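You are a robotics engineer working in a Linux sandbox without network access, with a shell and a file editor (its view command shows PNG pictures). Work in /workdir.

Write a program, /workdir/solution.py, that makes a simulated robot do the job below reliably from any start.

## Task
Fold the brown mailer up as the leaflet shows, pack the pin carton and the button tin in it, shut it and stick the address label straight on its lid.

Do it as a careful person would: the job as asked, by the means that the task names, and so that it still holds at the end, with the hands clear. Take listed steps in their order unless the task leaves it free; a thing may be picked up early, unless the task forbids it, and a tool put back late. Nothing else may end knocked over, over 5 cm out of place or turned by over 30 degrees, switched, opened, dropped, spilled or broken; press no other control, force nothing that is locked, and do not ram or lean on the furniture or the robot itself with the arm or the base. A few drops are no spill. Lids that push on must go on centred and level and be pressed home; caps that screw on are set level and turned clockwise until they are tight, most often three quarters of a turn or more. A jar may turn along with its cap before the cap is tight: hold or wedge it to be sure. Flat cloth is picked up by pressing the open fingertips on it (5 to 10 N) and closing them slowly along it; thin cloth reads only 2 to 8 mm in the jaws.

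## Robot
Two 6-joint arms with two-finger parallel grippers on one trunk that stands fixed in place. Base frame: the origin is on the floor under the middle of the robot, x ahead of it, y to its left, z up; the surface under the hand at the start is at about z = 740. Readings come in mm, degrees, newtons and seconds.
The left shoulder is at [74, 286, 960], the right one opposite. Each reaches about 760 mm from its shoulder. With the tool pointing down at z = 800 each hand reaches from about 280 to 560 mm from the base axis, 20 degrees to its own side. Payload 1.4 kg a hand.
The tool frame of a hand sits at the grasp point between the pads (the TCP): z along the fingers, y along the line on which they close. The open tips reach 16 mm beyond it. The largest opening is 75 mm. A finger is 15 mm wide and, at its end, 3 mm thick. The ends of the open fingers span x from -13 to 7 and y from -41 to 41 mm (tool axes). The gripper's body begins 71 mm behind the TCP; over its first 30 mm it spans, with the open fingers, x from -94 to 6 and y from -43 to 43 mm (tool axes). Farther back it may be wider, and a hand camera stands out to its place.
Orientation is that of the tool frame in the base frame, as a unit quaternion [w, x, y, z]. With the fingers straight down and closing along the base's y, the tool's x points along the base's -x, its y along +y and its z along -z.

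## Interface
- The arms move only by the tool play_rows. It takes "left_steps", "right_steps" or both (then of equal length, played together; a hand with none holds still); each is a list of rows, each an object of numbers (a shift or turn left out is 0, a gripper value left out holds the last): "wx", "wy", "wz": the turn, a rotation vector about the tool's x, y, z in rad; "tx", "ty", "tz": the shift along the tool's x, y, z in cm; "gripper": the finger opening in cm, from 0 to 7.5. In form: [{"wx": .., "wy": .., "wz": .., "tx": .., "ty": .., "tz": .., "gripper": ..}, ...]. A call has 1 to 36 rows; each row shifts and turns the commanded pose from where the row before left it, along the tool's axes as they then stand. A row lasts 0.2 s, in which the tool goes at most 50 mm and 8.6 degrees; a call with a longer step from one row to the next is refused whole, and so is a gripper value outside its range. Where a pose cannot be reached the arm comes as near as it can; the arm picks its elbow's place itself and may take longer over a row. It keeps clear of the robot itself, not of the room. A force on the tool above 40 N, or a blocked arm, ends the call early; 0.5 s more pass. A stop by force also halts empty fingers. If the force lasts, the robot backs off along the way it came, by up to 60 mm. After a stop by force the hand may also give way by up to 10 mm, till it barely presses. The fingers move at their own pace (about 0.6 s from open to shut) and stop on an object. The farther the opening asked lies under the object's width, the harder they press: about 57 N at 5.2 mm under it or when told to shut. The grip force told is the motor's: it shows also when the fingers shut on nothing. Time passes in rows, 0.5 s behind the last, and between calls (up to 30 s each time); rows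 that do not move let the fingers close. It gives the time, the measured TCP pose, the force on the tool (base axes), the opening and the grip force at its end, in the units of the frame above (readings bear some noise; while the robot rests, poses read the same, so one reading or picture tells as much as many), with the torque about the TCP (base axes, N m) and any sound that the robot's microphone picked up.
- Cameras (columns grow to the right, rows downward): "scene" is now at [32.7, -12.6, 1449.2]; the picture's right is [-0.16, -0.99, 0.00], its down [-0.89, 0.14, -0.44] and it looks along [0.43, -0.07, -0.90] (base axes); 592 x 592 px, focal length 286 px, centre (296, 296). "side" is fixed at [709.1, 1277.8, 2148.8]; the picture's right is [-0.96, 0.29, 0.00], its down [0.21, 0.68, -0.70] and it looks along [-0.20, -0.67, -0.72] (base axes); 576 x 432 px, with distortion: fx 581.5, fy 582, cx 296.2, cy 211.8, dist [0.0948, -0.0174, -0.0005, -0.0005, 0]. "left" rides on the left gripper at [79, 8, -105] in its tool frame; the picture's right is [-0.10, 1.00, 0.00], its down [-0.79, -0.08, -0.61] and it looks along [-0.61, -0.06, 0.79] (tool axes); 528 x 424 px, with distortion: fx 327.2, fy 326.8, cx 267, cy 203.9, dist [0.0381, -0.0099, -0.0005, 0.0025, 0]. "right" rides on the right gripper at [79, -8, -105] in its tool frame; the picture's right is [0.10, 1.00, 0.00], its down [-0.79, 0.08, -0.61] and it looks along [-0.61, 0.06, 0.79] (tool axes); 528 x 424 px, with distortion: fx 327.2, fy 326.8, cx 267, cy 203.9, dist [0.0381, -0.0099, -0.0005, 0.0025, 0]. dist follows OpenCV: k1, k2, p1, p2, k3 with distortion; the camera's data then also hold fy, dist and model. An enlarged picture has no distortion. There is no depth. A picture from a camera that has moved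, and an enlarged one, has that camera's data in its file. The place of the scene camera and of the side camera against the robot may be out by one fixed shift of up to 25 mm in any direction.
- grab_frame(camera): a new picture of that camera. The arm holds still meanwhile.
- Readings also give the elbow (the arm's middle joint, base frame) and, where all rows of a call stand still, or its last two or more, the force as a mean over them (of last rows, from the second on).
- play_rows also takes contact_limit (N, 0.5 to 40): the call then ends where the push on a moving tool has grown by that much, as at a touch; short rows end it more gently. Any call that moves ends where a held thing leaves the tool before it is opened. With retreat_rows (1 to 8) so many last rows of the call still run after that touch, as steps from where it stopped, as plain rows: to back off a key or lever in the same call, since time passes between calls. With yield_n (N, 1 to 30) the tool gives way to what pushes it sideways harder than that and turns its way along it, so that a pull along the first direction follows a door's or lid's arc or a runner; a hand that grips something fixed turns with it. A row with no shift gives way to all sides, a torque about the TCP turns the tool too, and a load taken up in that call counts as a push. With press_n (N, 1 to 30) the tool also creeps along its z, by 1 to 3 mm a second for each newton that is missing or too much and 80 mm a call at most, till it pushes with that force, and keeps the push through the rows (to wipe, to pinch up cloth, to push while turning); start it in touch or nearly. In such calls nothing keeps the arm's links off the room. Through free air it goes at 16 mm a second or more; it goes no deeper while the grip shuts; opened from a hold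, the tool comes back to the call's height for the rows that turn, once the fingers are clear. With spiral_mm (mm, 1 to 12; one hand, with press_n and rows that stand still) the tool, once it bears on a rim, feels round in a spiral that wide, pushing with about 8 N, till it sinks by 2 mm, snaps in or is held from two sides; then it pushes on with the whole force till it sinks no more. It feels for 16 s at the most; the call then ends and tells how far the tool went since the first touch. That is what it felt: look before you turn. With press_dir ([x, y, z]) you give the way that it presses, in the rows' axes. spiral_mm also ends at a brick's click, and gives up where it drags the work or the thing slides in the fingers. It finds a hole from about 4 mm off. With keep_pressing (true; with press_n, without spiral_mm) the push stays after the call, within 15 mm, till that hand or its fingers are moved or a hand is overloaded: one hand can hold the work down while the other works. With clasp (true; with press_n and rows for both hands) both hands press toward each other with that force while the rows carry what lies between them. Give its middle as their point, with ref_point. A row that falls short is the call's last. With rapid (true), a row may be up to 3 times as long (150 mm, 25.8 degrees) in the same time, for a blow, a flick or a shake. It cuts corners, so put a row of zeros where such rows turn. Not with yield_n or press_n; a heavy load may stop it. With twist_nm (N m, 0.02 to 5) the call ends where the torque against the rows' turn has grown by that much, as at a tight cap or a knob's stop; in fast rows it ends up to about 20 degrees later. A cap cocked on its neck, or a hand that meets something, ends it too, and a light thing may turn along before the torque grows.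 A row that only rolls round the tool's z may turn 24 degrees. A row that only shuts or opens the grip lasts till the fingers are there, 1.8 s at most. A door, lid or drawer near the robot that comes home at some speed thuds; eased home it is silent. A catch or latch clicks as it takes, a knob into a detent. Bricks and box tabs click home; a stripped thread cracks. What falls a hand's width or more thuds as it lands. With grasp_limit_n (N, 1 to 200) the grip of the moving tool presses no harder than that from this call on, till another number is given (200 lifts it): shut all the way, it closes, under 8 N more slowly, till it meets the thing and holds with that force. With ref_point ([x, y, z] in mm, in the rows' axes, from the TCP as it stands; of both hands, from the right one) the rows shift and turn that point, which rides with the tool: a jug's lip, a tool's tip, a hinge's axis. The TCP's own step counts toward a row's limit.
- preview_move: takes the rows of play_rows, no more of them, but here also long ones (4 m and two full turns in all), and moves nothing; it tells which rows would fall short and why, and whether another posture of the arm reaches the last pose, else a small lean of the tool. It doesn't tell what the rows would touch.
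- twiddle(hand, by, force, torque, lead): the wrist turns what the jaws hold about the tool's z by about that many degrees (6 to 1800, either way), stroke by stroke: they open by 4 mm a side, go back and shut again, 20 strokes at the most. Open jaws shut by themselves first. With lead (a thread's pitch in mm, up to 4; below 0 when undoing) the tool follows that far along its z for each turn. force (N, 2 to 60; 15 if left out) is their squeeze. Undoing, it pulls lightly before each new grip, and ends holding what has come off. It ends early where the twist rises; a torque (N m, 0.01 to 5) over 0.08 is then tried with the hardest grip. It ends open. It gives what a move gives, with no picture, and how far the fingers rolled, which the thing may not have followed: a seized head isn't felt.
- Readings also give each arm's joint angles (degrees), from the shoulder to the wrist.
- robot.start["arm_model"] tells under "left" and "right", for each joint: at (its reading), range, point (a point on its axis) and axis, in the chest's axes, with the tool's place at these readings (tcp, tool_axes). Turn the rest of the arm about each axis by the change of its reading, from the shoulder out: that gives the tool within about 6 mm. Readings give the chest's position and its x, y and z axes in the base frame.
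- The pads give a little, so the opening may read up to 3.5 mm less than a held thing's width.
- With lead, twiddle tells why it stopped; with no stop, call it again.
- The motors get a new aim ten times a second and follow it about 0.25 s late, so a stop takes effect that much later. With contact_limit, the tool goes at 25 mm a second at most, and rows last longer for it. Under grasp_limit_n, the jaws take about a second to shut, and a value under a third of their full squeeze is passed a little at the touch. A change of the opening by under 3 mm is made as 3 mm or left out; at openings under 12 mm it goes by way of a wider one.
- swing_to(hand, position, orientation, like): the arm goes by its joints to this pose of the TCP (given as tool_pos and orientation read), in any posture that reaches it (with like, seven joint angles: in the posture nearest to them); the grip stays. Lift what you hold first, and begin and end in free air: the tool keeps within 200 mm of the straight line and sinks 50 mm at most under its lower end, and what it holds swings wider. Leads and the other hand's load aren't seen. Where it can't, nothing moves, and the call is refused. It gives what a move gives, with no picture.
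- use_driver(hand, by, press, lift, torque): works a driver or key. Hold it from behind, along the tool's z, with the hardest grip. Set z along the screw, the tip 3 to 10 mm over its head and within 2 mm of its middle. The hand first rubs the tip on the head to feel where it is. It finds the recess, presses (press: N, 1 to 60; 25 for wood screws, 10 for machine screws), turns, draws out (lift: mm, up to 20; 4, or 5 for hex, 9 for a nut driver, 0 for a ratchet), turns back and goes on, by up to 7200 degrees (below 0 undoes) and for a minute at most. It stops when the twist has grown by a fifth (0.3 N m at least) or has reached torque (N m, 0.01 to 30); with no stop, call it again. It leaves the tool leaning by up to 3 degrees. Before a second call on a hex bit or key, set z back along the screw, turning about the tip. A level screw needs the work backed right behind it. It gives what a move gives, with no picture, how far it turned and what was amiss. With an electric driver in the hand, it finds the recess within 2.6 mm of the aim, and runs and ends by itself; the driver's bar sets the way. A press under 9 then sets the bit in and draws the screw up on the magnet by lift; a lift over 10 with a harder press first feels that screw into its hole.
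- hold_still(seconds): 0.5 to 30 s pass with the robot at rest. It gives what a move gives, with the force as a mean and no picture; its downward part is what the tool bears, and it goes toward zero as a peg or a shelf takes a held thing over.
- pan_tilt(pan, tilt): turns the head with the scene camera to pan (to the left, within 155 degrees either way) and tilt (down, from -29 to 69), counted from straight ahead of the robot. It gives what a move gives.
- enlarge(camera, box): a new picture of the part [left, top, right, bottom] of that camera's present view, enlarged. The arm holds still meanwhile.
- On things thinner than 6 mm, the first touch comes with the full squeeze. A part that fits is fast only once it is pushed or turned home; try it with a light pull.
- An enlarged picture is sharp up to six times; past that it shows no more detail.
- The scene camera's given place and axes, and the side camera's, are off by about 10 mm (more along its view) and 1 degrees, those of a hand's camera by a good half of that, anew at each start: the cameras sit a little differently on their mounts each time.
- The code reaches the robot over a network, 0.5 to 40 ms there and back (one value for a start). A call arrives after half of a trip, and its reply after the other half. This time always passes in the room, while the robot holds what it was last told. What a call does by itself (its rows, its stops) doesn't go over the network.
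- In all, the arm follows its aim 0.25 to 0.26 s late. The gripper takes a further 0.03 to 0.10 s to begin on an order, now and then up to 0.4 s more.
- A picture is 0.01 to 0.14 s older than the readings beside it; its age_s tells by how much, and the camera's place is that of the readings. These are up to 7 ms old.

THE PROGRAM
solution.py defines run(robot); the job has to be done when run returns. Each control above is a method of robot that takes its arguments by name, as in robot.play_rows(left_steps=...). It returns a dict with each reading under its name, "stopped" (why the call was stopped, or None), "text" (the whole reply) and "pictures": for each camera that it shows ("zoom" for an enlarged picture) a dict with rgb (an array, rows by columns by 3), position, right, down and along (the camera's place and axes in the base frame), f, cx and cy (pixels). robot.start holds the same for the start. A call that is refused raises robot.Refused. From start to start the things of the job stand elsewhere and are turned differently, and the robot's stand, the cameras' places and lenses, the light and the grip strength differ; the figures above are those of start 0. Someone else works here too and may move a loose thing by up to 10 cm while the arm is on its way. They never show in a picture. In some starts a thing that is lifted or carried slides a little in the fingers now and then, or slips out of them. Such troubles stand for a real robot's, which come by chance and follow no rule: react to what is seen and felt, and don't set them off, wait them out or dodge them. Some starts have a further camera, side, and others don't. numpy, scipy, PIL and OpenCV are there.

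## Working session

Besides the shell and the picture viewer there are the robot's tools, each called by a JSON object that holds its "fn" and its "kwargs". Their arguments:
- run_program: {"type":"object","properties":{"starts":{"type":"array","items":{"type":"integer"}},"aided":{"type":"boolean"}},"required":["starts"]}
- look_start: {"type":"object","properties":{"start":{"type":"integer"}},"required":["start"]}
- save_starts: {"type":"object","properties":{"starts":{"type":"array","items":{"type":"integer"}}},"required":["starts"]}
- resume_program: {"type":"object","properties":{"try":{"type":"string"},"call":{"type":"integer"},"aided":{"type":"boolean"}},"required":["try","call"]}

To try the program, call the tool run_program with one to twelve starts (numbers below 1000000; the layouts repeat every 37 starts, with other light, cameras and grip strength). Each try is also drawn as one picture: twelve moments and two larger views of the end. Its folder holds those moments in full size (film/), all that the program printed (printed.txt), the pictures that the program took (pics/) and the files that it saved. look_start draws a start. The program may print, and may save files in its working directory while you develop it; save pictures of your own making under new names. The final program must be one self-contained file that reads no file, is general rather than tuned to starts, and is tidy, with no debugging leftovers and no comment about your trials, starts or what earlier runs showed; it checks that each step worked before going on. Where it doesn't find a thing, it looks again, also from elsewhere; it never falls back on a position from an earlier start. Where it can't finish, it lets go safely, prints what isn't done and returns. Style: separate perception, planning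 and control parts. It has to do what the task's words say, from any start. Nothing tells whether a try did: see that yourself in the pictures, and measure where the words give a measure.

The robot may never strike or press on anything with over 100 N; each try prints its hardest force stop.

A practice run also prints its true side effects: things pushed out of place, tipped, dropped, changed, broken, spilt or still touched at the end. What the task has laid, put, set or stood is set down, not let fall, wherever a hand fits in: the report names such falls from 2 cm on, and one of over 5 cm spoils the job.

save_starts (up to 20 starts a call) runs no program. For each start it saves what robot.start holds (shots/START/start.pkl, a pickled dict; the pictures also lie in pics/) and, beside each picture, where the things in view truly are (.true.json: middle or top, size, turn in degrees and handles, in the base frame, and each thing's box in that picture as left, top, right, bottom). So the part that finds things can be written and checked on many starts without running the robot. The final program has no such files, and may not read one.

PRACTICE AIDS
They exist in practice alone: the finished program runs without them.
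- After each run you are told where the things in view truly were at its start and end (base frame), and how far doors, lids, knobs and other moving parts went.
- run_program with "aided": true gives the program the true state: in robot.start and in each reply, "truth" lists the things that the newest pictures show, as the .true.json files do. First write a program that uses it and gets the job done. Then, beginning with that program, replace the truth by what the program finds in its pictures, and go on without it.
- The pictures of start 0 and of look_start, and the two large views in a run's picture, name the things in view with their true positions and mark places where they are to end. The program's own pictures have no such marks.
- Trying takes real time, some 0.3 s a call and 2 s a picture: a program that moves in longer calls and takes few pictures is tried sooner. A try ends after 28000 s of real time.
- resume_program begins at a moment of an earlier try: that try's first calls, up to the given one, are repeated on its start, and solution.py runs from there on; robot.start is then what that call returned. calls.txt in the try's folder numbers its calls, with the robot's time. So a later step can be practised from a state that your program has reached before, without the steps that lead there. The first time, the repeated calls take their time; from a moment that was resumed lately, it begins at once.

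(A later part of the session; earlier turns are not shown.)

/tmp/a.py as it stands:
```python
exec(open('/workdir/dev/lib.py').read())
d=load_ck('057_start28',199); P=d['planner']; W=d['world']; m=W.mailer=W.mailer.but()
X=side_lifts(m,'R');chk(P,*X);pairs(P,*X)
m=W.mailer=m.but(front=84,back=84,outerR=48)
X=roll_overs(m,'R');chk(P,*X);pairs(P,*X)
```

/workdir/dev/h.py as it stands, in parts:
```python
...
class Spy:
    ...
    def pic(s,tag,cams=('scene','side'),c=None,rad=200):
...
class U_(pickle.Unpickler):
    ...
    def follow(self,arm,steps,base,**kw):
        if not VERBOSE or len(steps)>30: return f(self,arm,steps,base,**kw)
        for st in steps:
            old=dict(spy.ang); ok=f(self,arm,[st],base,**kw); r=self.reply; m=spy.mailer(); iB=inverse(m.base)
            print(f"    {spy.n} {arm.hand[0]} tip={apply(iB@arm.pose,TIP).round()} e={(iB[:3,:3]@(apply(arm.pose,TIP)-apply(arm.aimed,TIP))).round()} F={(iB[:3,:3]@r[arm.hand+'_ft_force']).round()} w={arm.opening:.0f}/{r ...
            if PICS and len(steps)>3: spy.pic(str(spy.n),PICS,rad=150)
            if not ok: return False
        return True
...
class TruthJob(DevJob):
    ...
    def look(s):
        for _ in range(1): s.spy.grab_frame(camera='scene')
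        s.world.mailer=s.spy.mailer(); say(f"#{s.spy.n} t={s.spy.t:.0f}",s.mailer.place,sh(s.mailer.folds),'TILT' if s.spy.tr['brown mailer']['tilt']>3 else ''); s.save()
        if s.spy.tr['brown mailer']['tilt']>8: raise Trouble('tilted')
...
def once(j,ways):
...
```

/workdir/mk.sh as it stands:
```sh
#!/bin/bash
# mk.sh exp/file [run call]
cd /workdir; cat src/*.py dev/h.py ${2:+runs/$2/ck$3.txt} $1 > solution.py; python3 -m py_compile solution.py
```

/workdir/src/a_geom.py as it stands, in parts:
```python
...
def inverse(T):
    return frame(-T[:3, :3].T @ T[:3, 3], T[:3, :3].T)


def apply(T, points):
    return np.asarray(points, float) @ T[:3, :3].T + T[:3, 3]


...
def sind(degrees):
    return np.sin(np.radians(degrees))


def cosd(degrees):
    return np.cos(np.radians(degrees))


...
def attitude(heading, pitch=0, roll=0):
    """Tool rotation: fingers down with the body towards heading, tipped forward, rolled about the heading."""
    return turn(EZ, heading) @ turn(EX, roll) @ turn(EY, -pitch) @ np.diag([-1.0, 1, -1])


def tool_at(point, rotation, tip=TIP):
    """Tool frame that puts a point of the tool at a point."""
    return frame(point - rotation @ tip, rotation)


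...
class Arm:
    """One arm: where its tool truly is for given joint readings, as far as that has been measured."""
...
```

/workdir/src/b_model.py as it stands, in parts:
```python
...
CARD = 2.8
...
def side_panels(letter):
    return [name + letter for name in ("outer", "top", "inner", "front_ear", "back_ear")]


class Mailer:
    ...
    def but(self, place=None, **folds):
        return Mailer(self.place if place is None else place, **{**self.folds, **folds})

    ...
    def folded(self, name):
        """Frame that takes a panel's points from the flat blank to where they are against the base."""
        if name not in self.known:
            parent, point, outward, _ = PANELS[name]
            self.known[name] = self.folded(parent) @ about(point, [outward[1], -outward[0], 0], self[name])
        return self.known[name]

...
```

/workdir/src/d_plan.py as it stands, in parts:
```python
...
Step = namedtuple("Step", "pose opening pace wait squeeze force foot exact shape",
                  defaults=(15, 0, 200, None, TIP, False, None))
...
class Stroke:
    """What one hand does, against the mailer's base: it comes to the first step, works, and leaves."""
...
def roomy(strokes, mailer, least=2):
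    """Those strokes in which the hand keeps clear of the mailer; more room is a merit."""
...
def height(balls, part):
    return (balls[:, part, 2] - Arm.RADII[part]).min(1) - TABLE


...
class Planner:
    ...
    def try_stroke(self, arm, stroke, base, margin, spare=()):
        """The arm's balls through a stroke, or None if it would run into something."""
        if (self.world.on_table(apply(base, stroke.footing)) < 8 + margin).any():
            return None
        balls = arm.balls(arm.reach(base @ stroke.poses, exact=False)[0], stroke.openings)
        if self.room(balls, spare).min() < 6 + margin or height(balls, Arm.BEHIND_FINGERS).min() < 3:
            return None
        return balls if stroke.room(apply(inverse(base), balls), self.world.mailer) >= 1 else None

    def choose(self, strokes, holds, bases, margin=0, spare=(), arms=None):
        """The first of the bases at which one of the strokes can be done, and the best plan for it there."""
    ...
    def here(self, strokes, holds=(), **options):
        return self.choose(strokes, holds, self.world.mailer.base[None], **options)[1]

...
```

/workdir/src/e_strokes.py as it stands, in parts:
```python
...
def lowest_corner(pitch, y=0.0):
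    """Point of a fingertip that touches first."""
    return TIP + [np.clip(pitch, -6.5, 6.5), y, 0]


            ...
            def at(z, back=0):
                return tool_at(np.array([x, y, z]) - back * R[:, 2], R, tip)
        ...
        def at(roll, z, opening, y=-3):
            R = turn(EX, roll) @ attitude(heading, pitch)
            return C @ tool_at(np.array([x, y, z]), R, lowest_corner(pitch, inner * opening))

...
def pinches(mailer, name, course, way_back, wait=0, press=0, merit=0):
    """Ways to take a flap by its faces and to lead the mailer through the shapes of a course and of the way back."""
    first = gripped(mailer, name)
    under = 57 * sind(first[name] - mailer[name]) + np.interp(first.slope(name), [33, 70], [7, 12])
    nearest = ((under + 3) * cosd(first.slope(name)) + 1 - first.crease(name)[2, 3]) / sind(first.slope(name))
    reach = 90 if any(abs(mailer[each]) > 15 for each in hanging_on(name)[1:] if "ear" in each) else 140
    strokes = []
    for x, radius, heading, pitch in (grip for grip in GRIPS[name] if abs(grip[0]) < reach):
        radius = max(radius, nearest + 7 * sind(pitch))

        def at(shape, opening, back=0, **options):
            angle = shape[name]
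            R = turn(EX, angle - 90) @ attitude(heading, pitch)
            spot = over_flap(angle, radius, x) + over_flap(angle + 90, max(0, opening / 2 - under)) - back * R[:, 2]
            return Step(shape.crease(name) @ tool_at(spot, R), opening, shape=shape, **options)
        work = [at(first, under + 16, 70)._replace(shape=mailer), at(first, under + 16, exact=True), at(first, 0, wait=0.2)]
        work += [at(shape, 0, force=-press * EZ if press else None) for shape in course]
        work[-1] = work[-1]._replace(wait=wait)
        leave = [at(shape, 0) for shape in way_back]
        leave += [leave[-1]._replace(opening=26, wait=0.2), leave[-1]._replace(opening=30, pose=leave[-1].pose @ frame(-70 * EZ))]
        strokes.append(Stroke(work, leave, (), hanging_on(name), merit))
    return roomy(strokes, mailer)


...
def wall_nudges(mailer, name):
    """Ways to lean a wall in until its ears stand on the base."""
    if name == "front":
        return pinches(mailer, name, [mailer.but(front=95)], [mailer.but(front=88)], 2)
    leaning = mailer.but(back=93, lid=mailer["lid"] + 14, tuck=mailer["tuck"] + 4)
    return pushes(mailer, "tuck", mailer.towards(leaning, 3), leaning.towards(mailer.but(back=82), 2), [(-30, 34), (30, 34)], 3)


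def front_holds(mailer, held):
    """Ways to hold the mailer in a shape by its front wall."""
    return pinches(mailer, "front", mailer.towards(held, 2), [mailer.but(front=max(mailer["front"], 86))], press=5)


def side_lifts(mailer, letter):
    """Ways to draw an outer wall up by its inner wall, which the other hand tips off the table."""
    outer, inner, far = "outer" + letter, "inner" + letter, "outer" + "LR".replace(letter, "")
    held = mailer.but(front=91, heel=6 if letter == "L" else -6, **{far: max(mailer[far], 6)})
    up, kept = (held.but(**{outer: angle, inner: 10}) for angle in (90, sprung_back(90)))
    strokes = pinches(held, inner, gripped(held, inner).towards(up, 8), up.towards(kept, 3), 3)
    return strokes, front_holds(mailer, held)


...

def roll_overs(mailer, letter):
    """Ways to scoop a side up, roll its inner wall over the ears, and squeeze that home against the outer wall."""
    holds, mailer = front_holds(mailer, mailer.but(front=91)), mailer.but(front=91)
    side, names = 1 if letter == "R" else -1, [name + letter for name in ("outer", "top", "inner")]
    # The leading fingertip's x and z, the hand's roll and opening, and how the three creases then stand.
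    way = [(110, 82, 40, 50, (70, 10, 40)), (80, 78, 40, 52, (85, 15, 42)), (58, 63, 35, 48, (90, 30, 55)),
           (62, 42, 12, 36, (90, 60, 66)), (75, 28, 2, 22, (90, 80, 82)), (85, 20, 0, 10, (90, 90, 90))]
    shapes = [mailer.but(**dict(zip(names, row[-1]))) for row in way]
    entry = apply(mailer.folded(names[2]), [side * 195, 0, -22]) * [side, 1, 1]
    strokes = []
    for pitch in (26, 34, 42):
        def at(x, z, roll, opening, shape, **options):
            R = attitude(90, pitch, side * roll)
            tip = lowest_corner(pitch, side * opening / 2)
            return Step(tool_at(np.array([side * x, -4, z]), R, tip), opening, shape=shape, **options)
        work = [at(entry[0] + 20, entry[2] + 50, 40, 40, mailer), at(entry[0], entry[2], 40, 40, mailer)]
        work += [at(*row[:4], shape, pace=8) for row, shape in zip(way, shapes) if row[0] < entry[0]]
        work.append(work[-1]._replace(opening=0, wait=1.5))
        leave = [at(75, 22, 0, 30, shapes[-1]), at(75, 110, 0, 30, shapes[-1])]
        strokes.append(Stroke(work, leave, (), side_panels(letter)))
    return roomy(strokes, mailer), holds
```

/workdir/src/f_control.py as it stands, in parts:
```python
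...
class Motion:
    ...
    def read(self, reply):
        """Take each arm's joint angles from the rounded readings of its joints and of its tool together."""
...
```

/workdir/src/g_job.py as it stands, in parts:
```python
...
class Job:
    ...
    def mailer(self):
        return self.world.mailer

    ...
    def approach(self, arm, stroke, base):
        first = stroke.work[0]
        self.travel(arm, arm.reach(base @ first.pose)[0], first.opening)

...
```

```bash
cd /workdir && python3 - <<'E'
s=open('src/d_plan.py').read()
s=s.replace("or height(balls, Arm.BEHIND_FINGERS).min() < 3:\n            return None\n","or height(balls, Arm.BEHIND_FINGERS).min() < 3:\n            return None\n        if height(balls, Arm.WHOLE).min() < -5:\n            return None\n")
open('src/d_plan.py','w').write(s)
E
cat > exp/t8.py <<'E'
JOB=TruthJob
def main(j,spy):
    global VERBOSE
    j.look()
    p=j.planner.here(*side_lifts(j.mailer,'R')); b=j.mailer.base
    j.approach(p.helper,p.hold,b); VERBOSE=True; j.motion.follow(p.helper,p.hold.work[1:],b); j.world.mailer=p.hold.work[-1].shape
    spy.pic('a',('side',)); print({k[13:]:(v['centre'][2],v.get('now')) for k,v in spy.tr.items() if 'wall' in k})
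    j.approach(p.arm,p.stroke,b); j.motion.follow(p.arm,p.stroke.work[1:2],b); spy.pic('b',('side','right'))
E
./mk.sh exp/t8.py 057_start28 199
```

```text
(no output)
```

{"fn": "resume_program", "kwargs": {"try": "057_start28", "call": 199, "aided": true}}

```text
start 28: the program ran to its end; ended at 667 s after 15 calls; force stops 0; side effects: pc box front is still touched; pc box right inner is still touched; picture: runs/060_start28/film.png
truly, at the start (base frame, mm): brown mailer middle [403.0, -1.0, 741.0], turned -98.0 degrees; pin carton middle [676.0, 223.0, 748.0], turned -140.0 degrees; brown mailer inside top [406.0, -2.0, 743.0], turned -98.0 degrees; button tin middle [388.0, 336.0, 748.0], turned 18.0 degrees; address label middle [608.0, -337.0, 815.0], turned -78.0 degrees; brown mailer right front ear middle [307.0, -103.0, 741.0], turned to -0.0 degrees (shut 90.0, open 0.0); brown mailer left front ear middle [337.0, 122.0, 741.0], turned to -0.0 degrees (shut 90.0, open 0.0); brown mailer right outer wall middle [386.0, -123.0, 741.0], turned to -0.0 degrees (shut 90.0, open 0.0); brown mailer left wall top middle [423.0, 152.0, 741.0], turned to 0.0 degrees (shut 90.0, open 0.0); brown mailer left inner wall middle [427.0, 184.0, 741.0], turned to 0.0 degrees (shut 90.0, open 0.0); brown mailer left outer wall middle [419.0, 120.0, 741.0], turned to -0.0 degrees (shut 90.0, open 0.0); brown mailer right wall top middle [382.0, -155.0, 741.0], turned to 0.0 degrees (shut 90.0, open 0.0); brown mailer front wall middle [321.0, 10.0, 741.0], turned to -0.0 degrees (shut 90.0, open 0.0); brown mailer right inner wall middle [378.0, -186.0, 741.0], turned to 0.0 degrees (shut 90.0, open 0.0); brown mailer right back ear middle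 [468.0, -125.0, 741.0], turned to 0.0 degrees (shut 90.0, open 0.0); brown mailer left back ear middle [498.0, 101.0, 741.0], turned to 0.0 degrees (shut 90.0, open 0.0)
truly, at the end (base frame, mm): brown mailer middle [430.0, 1.0, 748.0], turned -89.0 degrees; pin carton middle [676.0, 223.0, 748.0], turned -140.0 degrees; button tin middle [388.0, 336.0, 748.0], turned 18.0 degrees; address label middle [608.0, -337.0, 815.0], turned -78.0 degrees; brown mailer front wall middle [376.0, 3.0, 777.0], turned to 90.3 degrees (shut 90.0, open 0.0); brown mailer right inner wall middle [433.0, -185.0, 758.0], turned to -0.2 degrees (shut 90.0, open 0.0); brown mailer right wall top middle [432.0, -153.0, 758.0], turned to -0.3 degrees (shut 90.0, open 0.0); brown mailer left front ear middle [398.0, 93.0, 769.0], turned to 88.4 degrees (shut 90.0, open 0.0); brown mailer right outer wall middle [432.0, -121.0, 756.0], turned to -2.4 degrees (shut 90.0, open 0.0); brown mailer right front ear middle [401.0, -89.0, 783.0], turned to 84.3 degrees (shut 90.0, open 0.0); brown mailer back wall middle [493.0, 4.0, 776.0], turned to 71.9 degrees (shut 90.0, open 0.0); brown mailer right back ear middle [471.0, -88.0, 789.0], turned to 83.1 degrees (shut 90.0, open 0.0); brown mailer left back ear middle [468.0, 97.0, 775.0], turned to 82.6 degrees (shut 90.0, open 0.0); brown mailer left outer wall middle [428.0, 124.0, 741.0], turned to 4.3 degrees (shut 90.0, open 0.0); brown mailer lid middle [517.0, 11.0, 853.0], turned to 0.7 degrees (shut 90.0, open 0.0); brown mailer left wall top middle [427.0, 156.0, 742.0], turned to 1.0 degrees (shut 90.0, open 0.0)
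truly, parts that move: brown mailer right front ear turns from 90 (shut) to 0 (open) degrees: -0 at the start, -0 to 84.3 on the way, 84.3 at the end; brown mailer left front ear turns from 90 (shut) to 0 (open) degrees: -0 at the start, -0 to 88.5 on the way, 88.4 at the end; brown mailer right outer wall turns from 90 (shut) to 0 (open) degrees: -0 at the start, -2.4 to -0 on the way, -2.4 at the end; brown mailer left wall top turns from 90 (shut) to 0 (open) degrees: 0 at the start, 0 to 1 on the way, 1 at the end; brown mailer left inner wall turns from 90 (shut) to 0 (open) degrees: 0 at the start, 0 to 0 on the way, 0 at the end; brown mailer left outer wall turns from 90 (shut) to 0 (open) degrees: -0 at the start, -0 to 4.5 on the way, 4.3 at the end; brown mailer right wall top turns from 90 (shut) to 0 (open) degrees: 0 at the start, -0.3 to 0.2 on the way, -0.3 at the end; brown mailer front wall turns from 90 (shut) to 0 (open) degrees: -0 at the start, -0 to 90.3 on the way, 90.3 at the end
#200 t=0 [430.  -3. -90.] front=78 back=72 beR=83 feR=84 iL=43 beL=83 feL=88 
    204 l tip=[  0. -58.  32.] e=[0. 1. 1.] F=[0. 2. 1.] w=27/0 B=[0. 0.],0,0 
    205 l tip=[ -0. -60.  30.] e=[-0. -0. -1.] F=[ 2.  2. -0.] w=2/55 B=[ 0. -1.],0,0 
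    206 l tip=[ -4. -56.  32.] e=[6. 7. 7.] F=[ 1. -3.  6.] w=2/55 B=[-3. -1.],1,2 front=83 oL=2
    207 l tip=[ -5. -53.  37.] e=[5. 5. 5.] F=[-1. -3.  8.] w=2/55 B=[-4.  0.],1,4 front=90 oL=4
{'right outer wall': (758.0, 0.0), 'left wall top': (742.0, 1.0), 'left inner wall': (762.0, 42.7), 'left outer wall': (741.0, 4.5), 'right wall top': (761.0, 0.2), 'front wall': (777.0, 90.2), 'right inner wall': (763.0, -0.2), 'back wall': (776.0, 71.9)}
    212 r tip=[188.  -4.  44.] e=[ 0. -0. -0.] F=[-0. -3.  2.] w=49/0 B=[-4.  0.],1,4 oR=-2
real 38 cpu 1
```

View /workdir/runs/060_start28/m.png

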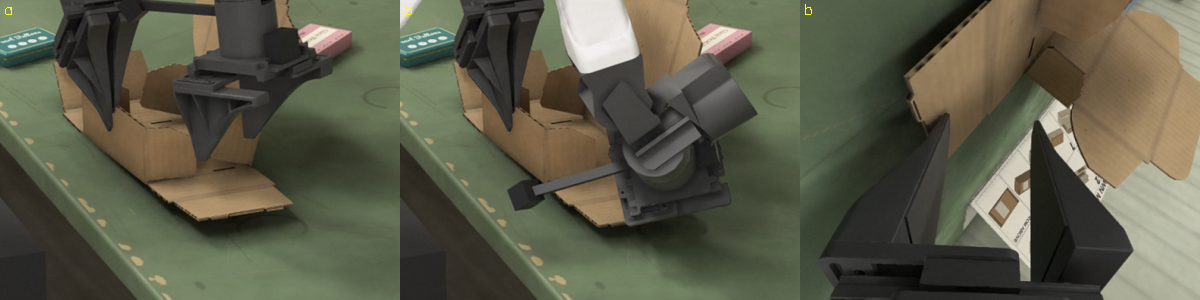

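```bash
cd /workdir && python3 - <<'E'
s=open('src/e_strokes.py').read()
s=s.replace("[33, 70], [7, 12])\n","[33, 70], [7, 12]) + 2 * abs(mailer[\"heel\"])\n")
s=s.replace('''        work[-1] = work[-1]._replace(wait=wait)
        leave = [at(shape, 0) for shape in way_back]''','''        work[-1] = work[-1]._replace(wait=wait)
        if course[-1]["heel"]:
            work[-1] = work[-1]._replace(foot=apply(inverse(work[-1].pose), [93.3 * np.sign(course[-1]["heel"]), -54, 0]))
        leave = [at(shape, 0) for shape in way_back]''')
s=s.replace('heel=6 if letter == "L" else -6, **{far: max(mailer[far], 6)}','heel=8 if letter == "L" else -8, **{far: max(mailer[far], 8)}')
s=s.replace('back=93, lid=mailer["lid"] + 14, tuck=mailer["tuck"] + 4','back=90, lid=mailer["lid"] + 9, tuck=mailer["tuck"] + 3')
open('src/e_strokes.py','w').write(s)
E
cat > exp/t8.py <<'E'
JOB=TruthJob
def main(j,spy):
    global VERBOSE
    j.look()
    once(j,lambda:side_lifts(j.mailer,'R'))
    if j.mailer['outerR']<20: return
    once(j,lambda:(wall_nudges(j.mailer,'back'),()))
    VERBOSE=True
    once(j,lambda:roll_overs(j.mailer,'R')); spy.pic('f')
E
python3 /tmp/a.py | head -2; ./mk.sh exp/t8.py 057_start28 199
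```

```text
4 15 True ('right', array([-0.8,  0.4, -0.5])) [  0.7   0.2  -0.7 -11.3 -63.3  42.3]
(31.0, (10, 42, 35), 'right', array([-0.6,  0.7, -0.4]), array([  0.7,   0.2,  -0.7, -11.3, -63.3,  42.3]))
```

{"fn": "resume_program", "kwargs": {"try": "057_start28", "call": 199, "aided": true}}

```text
start 28: the program ran to its end; ended at 764 s after 53 calls; force stops 0; side effects: none; picture: runs/061_start28/film.png
truly, at the start (base frame, mm): brown mailer middle [403.0, -1.0, 741.0], turned -98.0 degrees; pin carton middle [676.0, 223.0, 748.0], turned -140.0 degrees; brown mailer inside top [406.0, -2.0, 743.0], turned -98.0 degrees; button tin middle [388.0, 336.0, 748.0], turned 18.0 degrees; address label middle [608.0, -337.0, 815.0], turned -78.0 degrees; brown mailer right front ear middle [307.0, -103.0, 741.0], turned to -0.0 degrees (shut 90.0, open 0.0); brown mailer left front ear middle [337.0, 122.0, 741.0], turned to -0.0 degrees (shut 90.0, open 0.0); brown mailer right outer wall middle [386.0, -123.0, 741.0], turned to -0.0 degrees (shut 90.0, open 0.0); brown mailer left wall top middle [423.0, 152.0, 741.0], turned to 0.0 degrees (shut 90.0, open 0.0); brown mailer left inner wall middle [427.0, 184.0, 741.0], turned to 0.0 degrees (shut 90.0, open 0.0); brown mailer left outer wall middle [419.0, 120.0, 741.0], turned to -0.0 degrees (shut 90.0, open 0.0); brown mailer right wall top middle [382.0, -155.0, 741.0], turned to 0.0 degrees (shut 90.0, open 0.0); brown mailer front wall middle [321.0, 10.0, 741.0], turned to -0.0 degrees (shut 90.0, open 0.0); brown mailer right inner wall middle [378.0, -186.0, 741.0], turned to 0.0 degrees (shut 90.0, open 0.0); brown mailer right back ear middle [468.0, -125.0, 741.0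], turned to 0.0 degrees (shut 90.0, open 0.0); brown mailer left back ear middle [498.0, 101.0, 741.0], turned to 0.0 degrees (shut 90.0, open 0.0)
truly, at the end (base frame, mm): brown mailer middle [402.0, 1.0, 741.0], turned -85.0 degrees; pin carton middle [676.0, 223.0, 748.0], turned -140.0 degrees; brown mailer inside top [406.0, 1.0, 743.0], turned -85.0 degrees; button tin middle [388.0, 336.0, 748.0], turned 18.0 degrees; address label middle [608.0, -337.0, 815.0], turned -78.0 degrees; brown mailer left front ear middle [360.0, 88.0, 771.0], turned to 88.3 degrees (shut 90.0, open 0.0); brown mailer front wall middle [345.0, -5.0, 770.0], turned to 84.2 degrees (shut 90.0, open 0.0); brown mailer left back ear middle [427.0, 97.0, 771.0], turned to 82.5 degrees (shut 90.0, open 0.0); brown mailer left outer wall middle [390.0, 123.0, 742.0], turned to 0.6 degrees (shut 90.0, open 0.0); brown mailer left lid wing middle [456.0, 110.0, 852.0], turned to -0.0 degrees (shut 90.0, open 0.0); brown mailer lid middle [466.0, 7.0, 851.0], turned to 1.1 degrees (shut 90.0, open 0.0); brown mailer left wall top middle [387.0, 155.0, 742.0], turned to 1.0 degrees (shut 90.0, open 0.0); brown mailer back wall middle [459.0, 6.0, 771.0], turned to 84.1 degrees (shut 90.0, open 0.0); brown mailer left inner wall middle [385.0, 179.0, 762.0], turned to 42.7 degrees (shut 90.0, open 0.0); brown mailer right front ear middle [378.0, -94.0, 771.0], turned to 84.3 degrees (shut 90.0, open 0.0); brown mailer tuck flap middle [473.0, 8.0, 929.0], turned to 0.0 degrees (shut 90.0, open 0.0)
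truly, parts that move: brown mailer right front ear turns from 90 (shut) to 0 (open) degrees: -0 at the start, -0 to 90.2 on the way, 84.3 at the end; brown mailer left front ear turns from 90 (shut) to 0 (open) degrees: -0 at the start, -0 to 88.5 on the way, 88.3 at the end; brown mailer right outer wall turns from 90 (shut) to 0 (open) degrees: -0 at the start, -0 to 90.5 on the way, 51.3 at the end; brown mailer left wall top turns from 90 (shut) to 0 (open) degrees: 0 at the start, 0 to 1 on the way, 1 at the end; brown mailer left inner wall turns from 90 (shut) to 0 (open) degrees: 0 at the start, 0 to 42.7 on the way, 42.7 at the end; brown mailer left outer wall turns from 90 (shut) to 0 (open) degrees: -0 at the start, -0 to 6.2 on the way, 0.6 at the end; brown mailer right wall top turns from 90 (shut) to 0 (open) degrees: 0 at the start, 0 to 92.2 on the way, 52.6 at the end; brown mailer front wall turns from 90 (shut) to 0 (open) degrees: -0 at the start, -0 to 91.2 on the way, 84.2 at the end
#200 t=0 [430.  -3. -90.] front=78 back=72 beR=83 feR=84 iL=43 beL=83 feL=88 
  do right z=[-0.8  0.4 -0.5] at=[248. -36.  95.] n=16 hold [-11. -63.  42.] cpu=1
#221 t=696 [425.   4. -89.] front=84 back=72 oR=44 beR=83 feR=84 iL=43 beL=83 feL=88 
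  do left z=[ 0.8  0.  -0.6] at=[-72. 140. 243.] n=9  cpu=4
#225 t=713 [403.  -1. -86.] front=84 back=85 oR=44 beR=83 feR=84 iL=43 beL=82 feL=88 
  do right z=[-0.6  0.4 -0.7] at=[227.  -5. 108.] n=11 hold [-11. -59.  43.] cpu=5
    229 l tip=[ -0. -55.  32.] e=[-0.  0.  0.] F=[0. 2. 1.] w=28/0 B=[0. 0.],0,0 
    230 l tip=[ -3. -57.  31.] e=[-2.  1. -1.] F=[1. 3. 1.] w=2/55 B=[0. 0.],1,0 
    231 l tip=[ -4. -56.  30.] e=[10.  6.  8.] F=[-2. -1.  5.] w=2/55 B=[ 1. -0.],1,0 front=87
    232 l tip=[ -4. -53.  30.] e=[9. 5. 7.] F=[-1. -2.  2.] w=2/55 B=[ 1. -0.],1,0 front=90 feR=86
    234 r tip=[196.  -3.  47.] e=[-1. -1.  0.] F=[ 1. -0.  4.] w=40/0 B=[ 1. -0.],1,0 
    235 r tip=[132.  -4.  67.] e=[ 2. -3. -2.] F=[ 1.  2. -2.] w=50/0 B=[ 1. -0.],1,0 oR=79 feR=89 beR=87 back=83
    236 r tip=[108.  -0.  62.] e=[ 5. -1. -2.] F=[ 5. -1.  5.] w=53/0 B=[-1. -1.],1,0 tR=19 iR=10 oR=90 feR=90 beR=91
    237 r tip=[84. -1. 54.] e=[2. 0. 2.] F=[ 4. -5.  4.] w=48/0 B=[-3.  0.],2,0 tR=71
    238 r tip=[78.  2. 48.] e=[-5.  3.  7.] F=[ 2. -4.  4.] w=36/0 B=[-3.  0.],2,0 tR=89 iR=21
    239 r tip=[87.  3. 35.] e=[-2.  5.  4.] F=[ 3. -3.  3.] w=20/1 B=[-3.  0.],2,0 tR=92 iR=66 oR=89
    240 r tip=[87.  2. 33.] e=[-6.  4. 10.] F=[ 4. -5. 21.] w=16/55 B=[-3.  0.],2,0 iR=71
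    241 r tip=[87.  2. 33.] e=[-6.  4. 10.] F=[ 4. -6. 21.] w=16/56 B=[-3.  0.],2,0 tR=90 iR=73
    242 r tip=[89.  2. 30.] e=[-4.  3.  5.] F=[ 0. -3.  0.] w=30/1 B=[-3.  0.],2,0 iR=66
    243 r tip=[ 93.  -2. 113.] e=[ 1. -2. -0.] F=[-1.  1. -2.] w=30/0 B=[-2. -1.],2,0 iR=40 tR=53 feR=87 beR=83 oR=52
    245 l tip=[ -2. -56.  30.] e=[-3. -1. -2.] F=[2. 2. 2.] w=2/55 B=[-2. -1.],1,0 front=86 feR=84
    246 l tip=[ -1. -55.  30.] e=[-2.  0. -2.] F=[-0.  1.  1.] w=26/0 B=[-2. -1.],1,0 front=84
    247 l tip=[-49. -59.  78.] e=[-1. -1. -3.] F=[ 3.  4. -3.] w=30/0 B=[-2. -1.],1,0 
#248 t=764 [402.   1. -85.] front=84 back=84 oR=51 tR=53 iR=40 beR=83 feR=84 iL=43 beL=82 feL=88 
real 194 cpu 5
```

```bash
cd /workdir && python3 - <<'E'
s=open('src/e_strokes.py').read()
s=s.replace("(62, 42, 12, 36, (90, 60, 66)), (75, 28, 2, 22, (90, 80, 82)), (85, 20, 0, 10, (90, 90, 90))]","(61, 42, 12, 36, (90, 85, 30)), (63, 25, 2, 32, (90, 90, 55)), (64, 8, 0, 32, (90, 90, 66)),\n           (85, 8, 0, 10, (90, 90, 90))]")
s=s.replace("at(75, 22, 0, 30","at(75, 10, 0, 30")
open('src/e_strokes.py','w').write(s)
E
cat > exp/t8.py <<'E'
JOB=TruthJob
def main(j,spy):
    global VERBOSE
    j.look()
    VERBOSE=True
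    once(j,lambda:roll_overs(j.mailer,'R')); spy.pic('f')
E
./mk.sh exp/t8.py 061_start28 248
```

```text
(no output)
```

{"fn": "resume_program", "kwargs": {"try": "061_start28", "call": 248, "aided": true}}

```text
start 28: the program ran to its end; ended at 805 s after 25 calls; force stops 2, the hardest at 56 N; side effects: none; picture: runs/062_start28/film.png
truly, at the start (base frame, mm): brown mailer middle [403.0, -1.0, 741.0], turned -98.0 degrees; pin carton middle [676.0, 223.0, 748.0], turned -140.0 degrees; brown mailer inside top [406.0, -2.0, 743.0], turned -98.0 degrees; button tin middle [388.0, 336.0, 748.0], turned 18.0 degrees; address label middle [608.0, -337.0, 815.0], turned -78.0 degrees; brown mailer right front ear middle [307.0, -103.0, 741.0], turned to -0.0 degrees (shut 90.0, open 0.0); brown mailer left front ear middle [337.0, 122.0, 741.0], turned to -0.0 degrees (shut 90.0, open 0.0); brown mailer right outer wall middle [386.0, -123.0, 741.0], turned to -0.0 degrees (shut 90.0, open 0.0); brown mailer left wall top middle [423.0, 152.0, 741.0], turned to 0.0 degrees (shut 90.0, open 0.0); brown mailer left inner wall middle [427.0, 184.0, 741.0], turned to 0.0 degrees (shut 90.0, open 0.0); brown mailer left outer wall middle [419.0, 120.0, 741.0], turned to -0.0 degrees (shut 90.0, open 0.0); brown mailer right wall top middle [382.0, -155.0, 741.0], turned to 0.0 degrees (shut 90.0, open 0.0); brown mailer front wall middle [321.0, 10.0, 741.0], turned to -0.0 degrees (shut 90.0, open 0.0); brown mailer right inner wall middle [378.0, -186.0, 741.0], turned to 0.0 degrees (shut 90.0, open 0.0); brown mailer right back ear middle [468.0, -125.0, 741.0], turned to 0.0 degrees (shut 90.0, open 0.0); brown mailer left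 back ear middle [498.0, 101.0, 741.0], turned to 0.0 degrees (shut 90.0, open 0.0)
truly, at the end (base frame, mm): brown mailer middle [413.0, 3.0, 741.0], turned -80.0 degrees; pin carton middle [676.0, 223.0, 748.0], turned -140.0 degrees; brown mailer inside top [417.0, 4.0, 743.0], turned -80.0 degrees; button tin middle [388.0, 336.0, 748.0], turned 18.0 degrees; address label middle [608.0, -337.0, 815.0], turned -78.0 degrees; brown mailer left front ear middle [365.0, 87.0, 771.0], turned to 88.3 degrees (shut 90.0, open 0.0); brown mailer front wall middle [357.0, -6.0, 770.0], turned to 84.2 degrees (shut 90.0, open 0.0); brown mailer left back ear middle [430.0, 101.0, 772.0], turned to 82.5 degrees (shut 90.0, open 0.0); brown mailer left outer wall middle [392.0, 124.0, 742.0], turned to 0.8 degrees (shut 90.0, open 0.0); brown mailer left lid wing middle [460.0, 116.0, 852.0], turned to -0.0 degrees (shut 90.0, open 0.0); brown mailer lid middle [478.0, 15.0, 851.0], turned to 0.8 degrees (shut 90.0, open 0.0); brown mailer back wall middle [469.0, 13.0, 770.0], turned to 83.2 degrees (shut 90.0, open 0.0); brown mailer left wall top middle [386.0, 156.0, 742.0], turned to 1.0 degrees (shut 90.0, open 0.0); brown mailer left inner wall middle [382.0, 179.0, 763.0], turned to 42.7 degrees (shut 90.0, open 0.0); brown mailer right front ear middle [396.0, -93.0, 771.0], turned to 84.3 degrees (shut 90.0, open 0.0); brown mailer tuck flap middle [486.0, 16.0, 929.0], turned to 0.0 degrees (shut 90.0, open 0.0)
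truly, parts that move: brown mailer right front ear turns from 90 (shut) to 0 (open) degrees: -0 at the start, -0 to 137.7 on the way, 84.3 at the end; brown mailer left front ear turns from 90 (shut) to 0 (open) degrees: -0 at the start, -0 to 88.5 on the way, 88.3 at the end; brown mailer right outer wall turns from 90 (shut) to 0 (open) degrees: -0 at the start, -0 to 90.5 on the way, 50.9 at the end; brown mailer left wall top turns from 90 (shut) to 0 (open) degrees: 0 at the start, 0 to 1 on the way, 1 at the end; brown mailer left inner wall turns from 90 (shut) to 0 (open) degrees: 0 at the start, 0 to 42.7 on the way, 42.7 at the end; brown mailer left outer wall turns from 90 (shut) to 0 (open) degrees: -0 at the start, -0 to 6.2 on the way, 0.8 at the end; brown mailer right wall top turns from 90 (shut) to 0 (open) degrees: 0 at the start, 0 to 92.2 on the way, 52.4 at the end; brown mailer front wall turns from 90 (shut) to 0 (open) degrees: -0 at the start, -0 to 92.4 on the way, 84.2 at the end
#249 t=0 [402.   1. -85.] front=84 back=84 oR=51 tR=53 iR=40 beR=83 feR=84 iL=43 beL=82 feL=88 
  do right z=[-0.6  0.4 -0.7] at=[158.  -5. 142.] n=12 hold [-11. -58.  43.] cpu=1
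    252 l tip=[ -0. -55.  32.] e=[-0.  0.  0.] F=[-3. -2.  3.] w=27/0 B=[0. 0.],0,0 
    253 l tip=[ -0. -57.  32.] e=[1. 1. 1.] F=[1. 3. 0.] w=2/55 B=[0. 1.],1,0 
    254 l tip=[ -1. -56.  31.] e=[13.  6.  9.] F=[-3. -3.  6.] w=2/55 B=[1. 1.],1,0 front=87
    255 l tip=[ -1. -54.  32.] e=[12.  6.  9.] F=[-2. -3.  5.] w=2/55 B=[1. 1.],1,0 front=90 feR=87
    257 r tip=[127.  -1.  83.] e=[-0.  1.  2.] F=[1. 1. 2.] w=40/0 B=[1. 1.],1,0 
    258 r tip=[131.   0.  69.] e=[1. 1. 1.] F=[-1. -0.  2.] w=50/0 B=[ 1. -0.],1,0 
    259 r tip=[108.  -1.  65.] e=[4. 1. 2.] F=[ 8. -4. 11.] w=53/0 B=[-2.  0.],2,0 tR=54 oR=54
    260 r tip=[115.   1.  49.] e=[26. 12. -2.] F=[ 18. -11.  18.] w=49/7 B=[-11.   3.],6,0 front=92 iR=50 tR=71 oR=38 beR=84
    261 r tip=[105.  -2.  52.] e=[15. 11. 11.] F=[ 14. -10.  28.] w=36/1 B=[-12.   3.],7,0 iR=62 tR=57 oR=58 feR=136 beR=130 back=85
   ! 262 ['stopped in row 4 (right hand): the force on the tool passed its limit at 48 N (the readings are from after the stop); the commanded pose is now the measured one']
    262 r tip=[106.   2.  58.] e=[0. 0. 0.] F=[ 4. -4. 19.] w=36/0 B=[-12.   4.],6,0 iR=56 tR=62 feR=138 beR=126
   ! 263 ['stopped in row 5 (right hand): the force on the tool passed its limit at 56 N (the readings are from after the stop); the commanded pose is now the measured one']
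    263 r tip=[106.   2.  58.] e=[0. 0. 0.] F=[ 2. -5. 16.] w=36/0 B=[-12.   4.],6,0 feR=135 beR=125
    264 r tip=[101. -15. 106.] e=[ 0. -2. -7.] F=[ 1.  0. -2.] w=30/0 B=[-12.   4.],6,0 iR=40 tR=53 feR=88 oR=52 beR=83
    266 l tip=[ -0. -56.  37.] e=[ 3. 10.  6.] F=[ 3.  4. -3.] w=2/55 B=[-1. 10.],4,2 front=85 feR=84 oL=2
    267 l tip=[  0. -56.  39.] e=[ 5. 12.  7.] F=[ 1.  2. -2.] w=26/0 B=[-1. 11.],5,0 front=84
    268 l tip=[-48. -57.  89.] e=[6. 9. 7.] F=[ 4.  4. -3.] w=30/0 B=[-1. 11.],5,0 
#269 t=805 [413.   3. -80.] front=84 back=83 oR=51 tR=52 iR=40 beR=83 feR=84 iL=43 beL=82 feL=88 
real 79 cpu 1
```

```bash
cd /workdir && python3 - <<'E'
s=open('src/e_strokes.py').read()
a=s.index('def roll_overs')
s=s[:a]+'''def roll_overs(mailer, letter):
    """Ways to roll a raised side over the ears and to squeeze it home, while the other hand keeps the front upright.

    The leading fingertip rides on the inner wall; the trailing one comes down outside the outer wall.
    """
    holds, mailer = front_holds(mailer, mailer.but(front=91)), mailer.but(front=91)
    side, (outer, top, inner) = 1 if letter == "R" else -1, side_panels(letter)[:3]
    curl = mailer[top] + mailer[inner]

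    def riding(upright, curled, roll, off=CARD / 2):
        more = max(0, curled - curl)
        bend = min(90, mailer[top] + 0.7 * more)
        shape = mailer.but(**{outer: upright, top: bend, inner: curl + more - bend})
        x, _, z = apply(shape.folded(inner), [side * 196, 0, -off]) * [side, 1, 1]
        opening = (4 - (x - 93.3) * sind(upright) + z * cosd(upright)) / sind(upright + roll)
        return x, z, roll, np.clip(opening, 45, 70), shape

    way = [riding(mailer[outer], 0, 40, 60), riding(mailer[outer], 0, 40, 18), riding(mailer[outer] + 8, curl + 22, 40),
           riding(75, curl + 22, 40), riding(90, curl + 28, 38), riding(90, max(80, curl + 28), 33),
           riding(90, max(115, curl + 28), 20)]
    way += [(x, z, 0, opening, mailer.but(**{outer: 90, top: 90, inner: angle}))
            for x, z, opening, angle in ((62, 26, 35, 52), (63, 8, 33, 66), (84, 8, 10, 90))]
    strokes = []
    for pitch in (26, 34, 42):
        def at(x, z, roll, opening, shape, **options):
            R = attitude(90, pitch, side * roll)
            tip = lowest_corner(pitch, side * opening / 2)
            return Step(tool_at(np.array([side * x, -4, z]), R, tip), opening, shape=shape, **options)
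        work = [at(*row) for row in way[:2]] + [at(*row, pace=8) for row in way[2:]]
        work.append(work[-1]._replace(opening=0, wait=1.5))
        leave = [at(75, z, 0, 30, way[-1][-1]) for z in (10, 110)]
        strokes.append(Stroke(work, leave, (), side_panels(letter)))
    return roomy(strokes, mailer), holds
'''
open('src/e_strokes.py','w').write(s)
E
./mk.sh exp/t8.py 061_start28 248
```

```text
(no output)
```

{"fn": "resume_program", "kwargs": {"try": "061_start28", "call": 248, "aided": true}}

```text
start 28: the program ran to its end; ended at 809 s after 27 calls; force stops 1, the hardest at 48 N; side effects: none; picture: runs/063_start28/film.png
truly, at the start (base frame, mm): brown mailer middle [403.0, -1.0, 741.0], turned -98.0 degrees; pin carton middle [676.0, 223.0, 748.0], turned -140.0 degrees; brown mailer inside top [406.0, -2.0, 743.0], turned -98.0 degrees; button tin middle [388.0, 336.0, 748.0], turned 18.0 degrees; address label middle [608.0, -337.0, 815.0], turned -78.0 degrees; brown mailer right front ear middle [307.0, -103.0, 741.0], turned to -0.0 degrees (shut 90.0, open 0.0); brown mailer left front ear middle [337.0, 122.0, 741.0], turned to -0.0 degrees (shut 90.0, open 0.0); brown mailer right outer wall middle [386.0, -123.0, 741.0], turned to -0.0 degrees (shut 90.0, open 0.0); brown mailer left wall top middle [423.0, 152.0, 741.0], turned to 0.0 degrees (shut 90.0, open 0.0); brown mailer left inner wall middle [427.0, 184.0, 741.0], turned to 0.0 degrees (shut 90.0, open 0.0); brown mailer left outer wall middle [419.0, 120.0, 741.0], turned to -0.0 degrees (shut 90.0, open 0.0); brown mailer right wall top middle [382.0, -155.0, 741.0], turned to 0.0 degrees (shut 90.0, open 0.0); brown mailer front wall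 middle [321.0, 10.0, 741.0], turned to -0.0 degrees (shut 90.0, open 0.0); brown mailer right inner wall middle [378.0, -186.0, 741.0], turned to 0.0 degrees (shut 90.0, open 0.0); brown mailer right back ear middle [468.0, -125.0, 741.0], turned to 0.0 degrees (shut 90.0, open 0.0); brown mailer left back ear middle [498.0, 101.0, 741.0], turned to 0.0 degrees (shut 90.0, open 0.0)
truly, at the end (base frame, mm): brown mailer middle [419.0, 9.0, 741.0], turned -79.0 degrees; pin carton middle [676.0, 223.0, 748.0], turned -140.0 degrees; brown mailer inside top [422.0, 9.0, 743.0], turned -79.0 degrees; button tin middle [388.0, 336.0, 748.0], turned 18.0 degrees; address label middle [608.0, -337.0, 815.0], turned -78.0 degrees; brown mailer left front ear middle [369.0, 91.0, 771.0], turned to 88.3 degrees (shut 90.0, open 0.0); brown mailer front wall middle [363.0, -2.0, 770.0], turned to 84.1 degrees (shut 90.0, open 0.0); brown mailer left back ear middle [434.0, 106.0, 772.0], turned to 82.5 degrees (shut 90.0, open 0.0); brown mailer left outer wall middle [396.0, 129.0, 742.0], turned to 0.9 degrees (shut 90.0, open 0.0); brown mailer left lid wing middle [465.0, 122.0, 852.0], turned to -0.0 degrees (shut 90.0, open 0.0); brown mailer lid middle [484.0, 21.0, 851.0], turned to -0.8 degrees (shut 90.0, open 0.0); brown mailer back wall middle [475.0, 19.0, 770.0], turned to 83.6 degrees (shut 90.0, open 0.0); brown mailer left wall top middle [390.0, 161.0, 742.0], turned to 1.0 degrees (shut 90.0, open 0.0); brown mailer left inner wall middle [386.0, 184.0, 763.0], turned to 42.7 degrees (shut 90.0, open 0.0); brown mailer right front ear middle [403.0, -88.0, 771.0], turned to 84.3 degrees (shut 90.0, open 0.0); brown mailer tuck flap middle [494.0, 23.0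, 928.0], turned to 0.0 degrees (shut 90.0, open 0.0)
truly, parts that move: brown mailer right front ear turns from 90 (shut) to 0 (open) degrees: -0 at the start, -0 to 111.7 on the way, 84.3 at the end; brown mailer left front ear turns from 90 (shut) to 0 (open) degrees: -0 at the start, -0 to 88.3 on the way, 88.3 at the end; brown mailer right outer wall turns from 90 (shut) to 0 (open) degrees: -0 at the start, -0 to 90.4 on the way, 50.4 at the end; brown mailer left wall top turns from 90 (shut) to 0 (open) degrees: 0 at the start, 0 to 1 on the way, 1 at the end; brown mailer left inner wall turns from 90 (shut) to 0 (open) degrees: 0 at the start, 0 to 42.7 on the way, 42.7 at the end; brown mailer left outer wall turns from 90 (shut) to 0 (open) degrees: -0 at the start, -0 to 1.9 on the way, 0.9 at the end; brown mailer right wall top turns from 90 (shut) to 0 (open) degrees: 0 at the start, -12.3 to 74.9 on the way, 7 at the end; brown mailer front wall turns from 90 (shut) to 0 (open) degrees: -0 at the start, -0 to 91.5 on the way, 84.1 at the end
#249 t=0 [402.   1. -85.] front=84 back=84 oR=51 tR=53 iR=40 beR=83 feR=84 iL=43 beL=82 feL=88 
  do right z=[-0.6  0.4 -0.7] at=[163.  -5. 120.] n=13 hold [-11. -58.  43.] cpu=1
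    253 l tip=[ -0. -55.  32.] e=[-0. -0. -0.] F=[0. 2. 0.] w=27/0 B=[0. 0.],0,0 
    254 l tip=[ -0. -57.  32.] e=[1. 2. 1.] F=[ 2.  2. -0.] w=2/55 B=[0. 1.],1,0 
    255 l tip=[ -1. -55.  31.] e=[13.  7.  9.] F=[-2. -3.  5.] w=2/55 B=[1. 1.],1,0 front=87
    256 l tip=[ -1. -54.  31.] e=[11.  6.  8.] F=[-3. -3.  6.] w=2/55 B=[0. 1.],1,0 front=90 feR=87
    258 r tip=[129.  -1.  76.] e=[1. 0. 0.] F=[ 0. -1.  3.] w=47/0 B=[0. 1.],1,0 
    259 r tip=[123.  -1.  43.] e=[17.  6. -5.] F=[16. -7. 15.] w=48/2 B=[-6.  2.],4,0 iR=50 tR=75 oR=29 feR=86 beR=82
    260 r tip=[106.  -1.  46.] e=[ 7. 15.  4.] F=[ 4. -2.  5.] w=50/0 B=[-14.   5.],7,0 iR=46 tR=73 oR=50 feR=112 beR=110
    261 r tip=[85.  1. 39.] e=[-4. 13. 12.] F=[ 6. -3.  9.] w=56/1 B=[-13.   5.],6,0 iR=50 tR=65 oR=70 feR=88 beR=160 back=91
    262 r tip=[83. -1. 41.] e=[-6. 13. 11.] F=[3. 2. 3.] w=54/12 B=[-13.   6.],6,0 iR=56 tR=58 oR=72 beR=162 back=92
    263 r tip=[82. -1. 47.] e=[-6. 12. 10.] F=[ 8. -4.  9.] w=48/10 B=[-13.   6.],6,0 iR=88 tR=26 oR=76
   ! 264 ['stopped in row 7 (right hand): the force on the tool passed its limit at 48 N (the readings are from after the stop); the commanded pose is now the measured one']
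    264 r tip=[81. -1. 55.] e=[0. 0. 0.] F=[ 8. -3.  6.] w=43/50 B=[-20.  13.],10,2 iR=123 tR=-12 oR=81
    265 r tip=[ 97. -14.  12.] e=[-8.  3. -1.] F=[-0. -1.  3.] w=30/0 B=[-15.   7.],6,0 oR=90 iR=124 tR=47 beR=90 back=85
    266 r tip=[ 98. -20. 106.] e=[-0. -3. -6.] F=[ 0. -0. -3.] w=30/0 B=[-9.  9.],6,1 iR=68 tR=7 feR=87 oR=51 beR=88
    268 l tip=[ -1. -57.  38.] e=[-0. 17.  6.] F=[ 3.  4. -4.] w=2/55 B=[-6. 17.],5,3 front=84 feR=84
    269 l tip=[  1. -57.  39.] e=[ 2. 18.  7.] F=[ 1.  0. -3.] w=26/0 B=[-6. 18.],6,0 
    270 l tip=[-46. -60.  89.] e=[ 5. 12.  8.] F=[ 3.  2. -2.] w=30/0 B=[-6. 18.],6,0 
#271 t=808 [419.   9. -79.] front=84 back=84 oR=50 tR=7 iR=68 beR=88 feR=84 iL=43 beL=82 feL=88 
real 79 cpu 1
```

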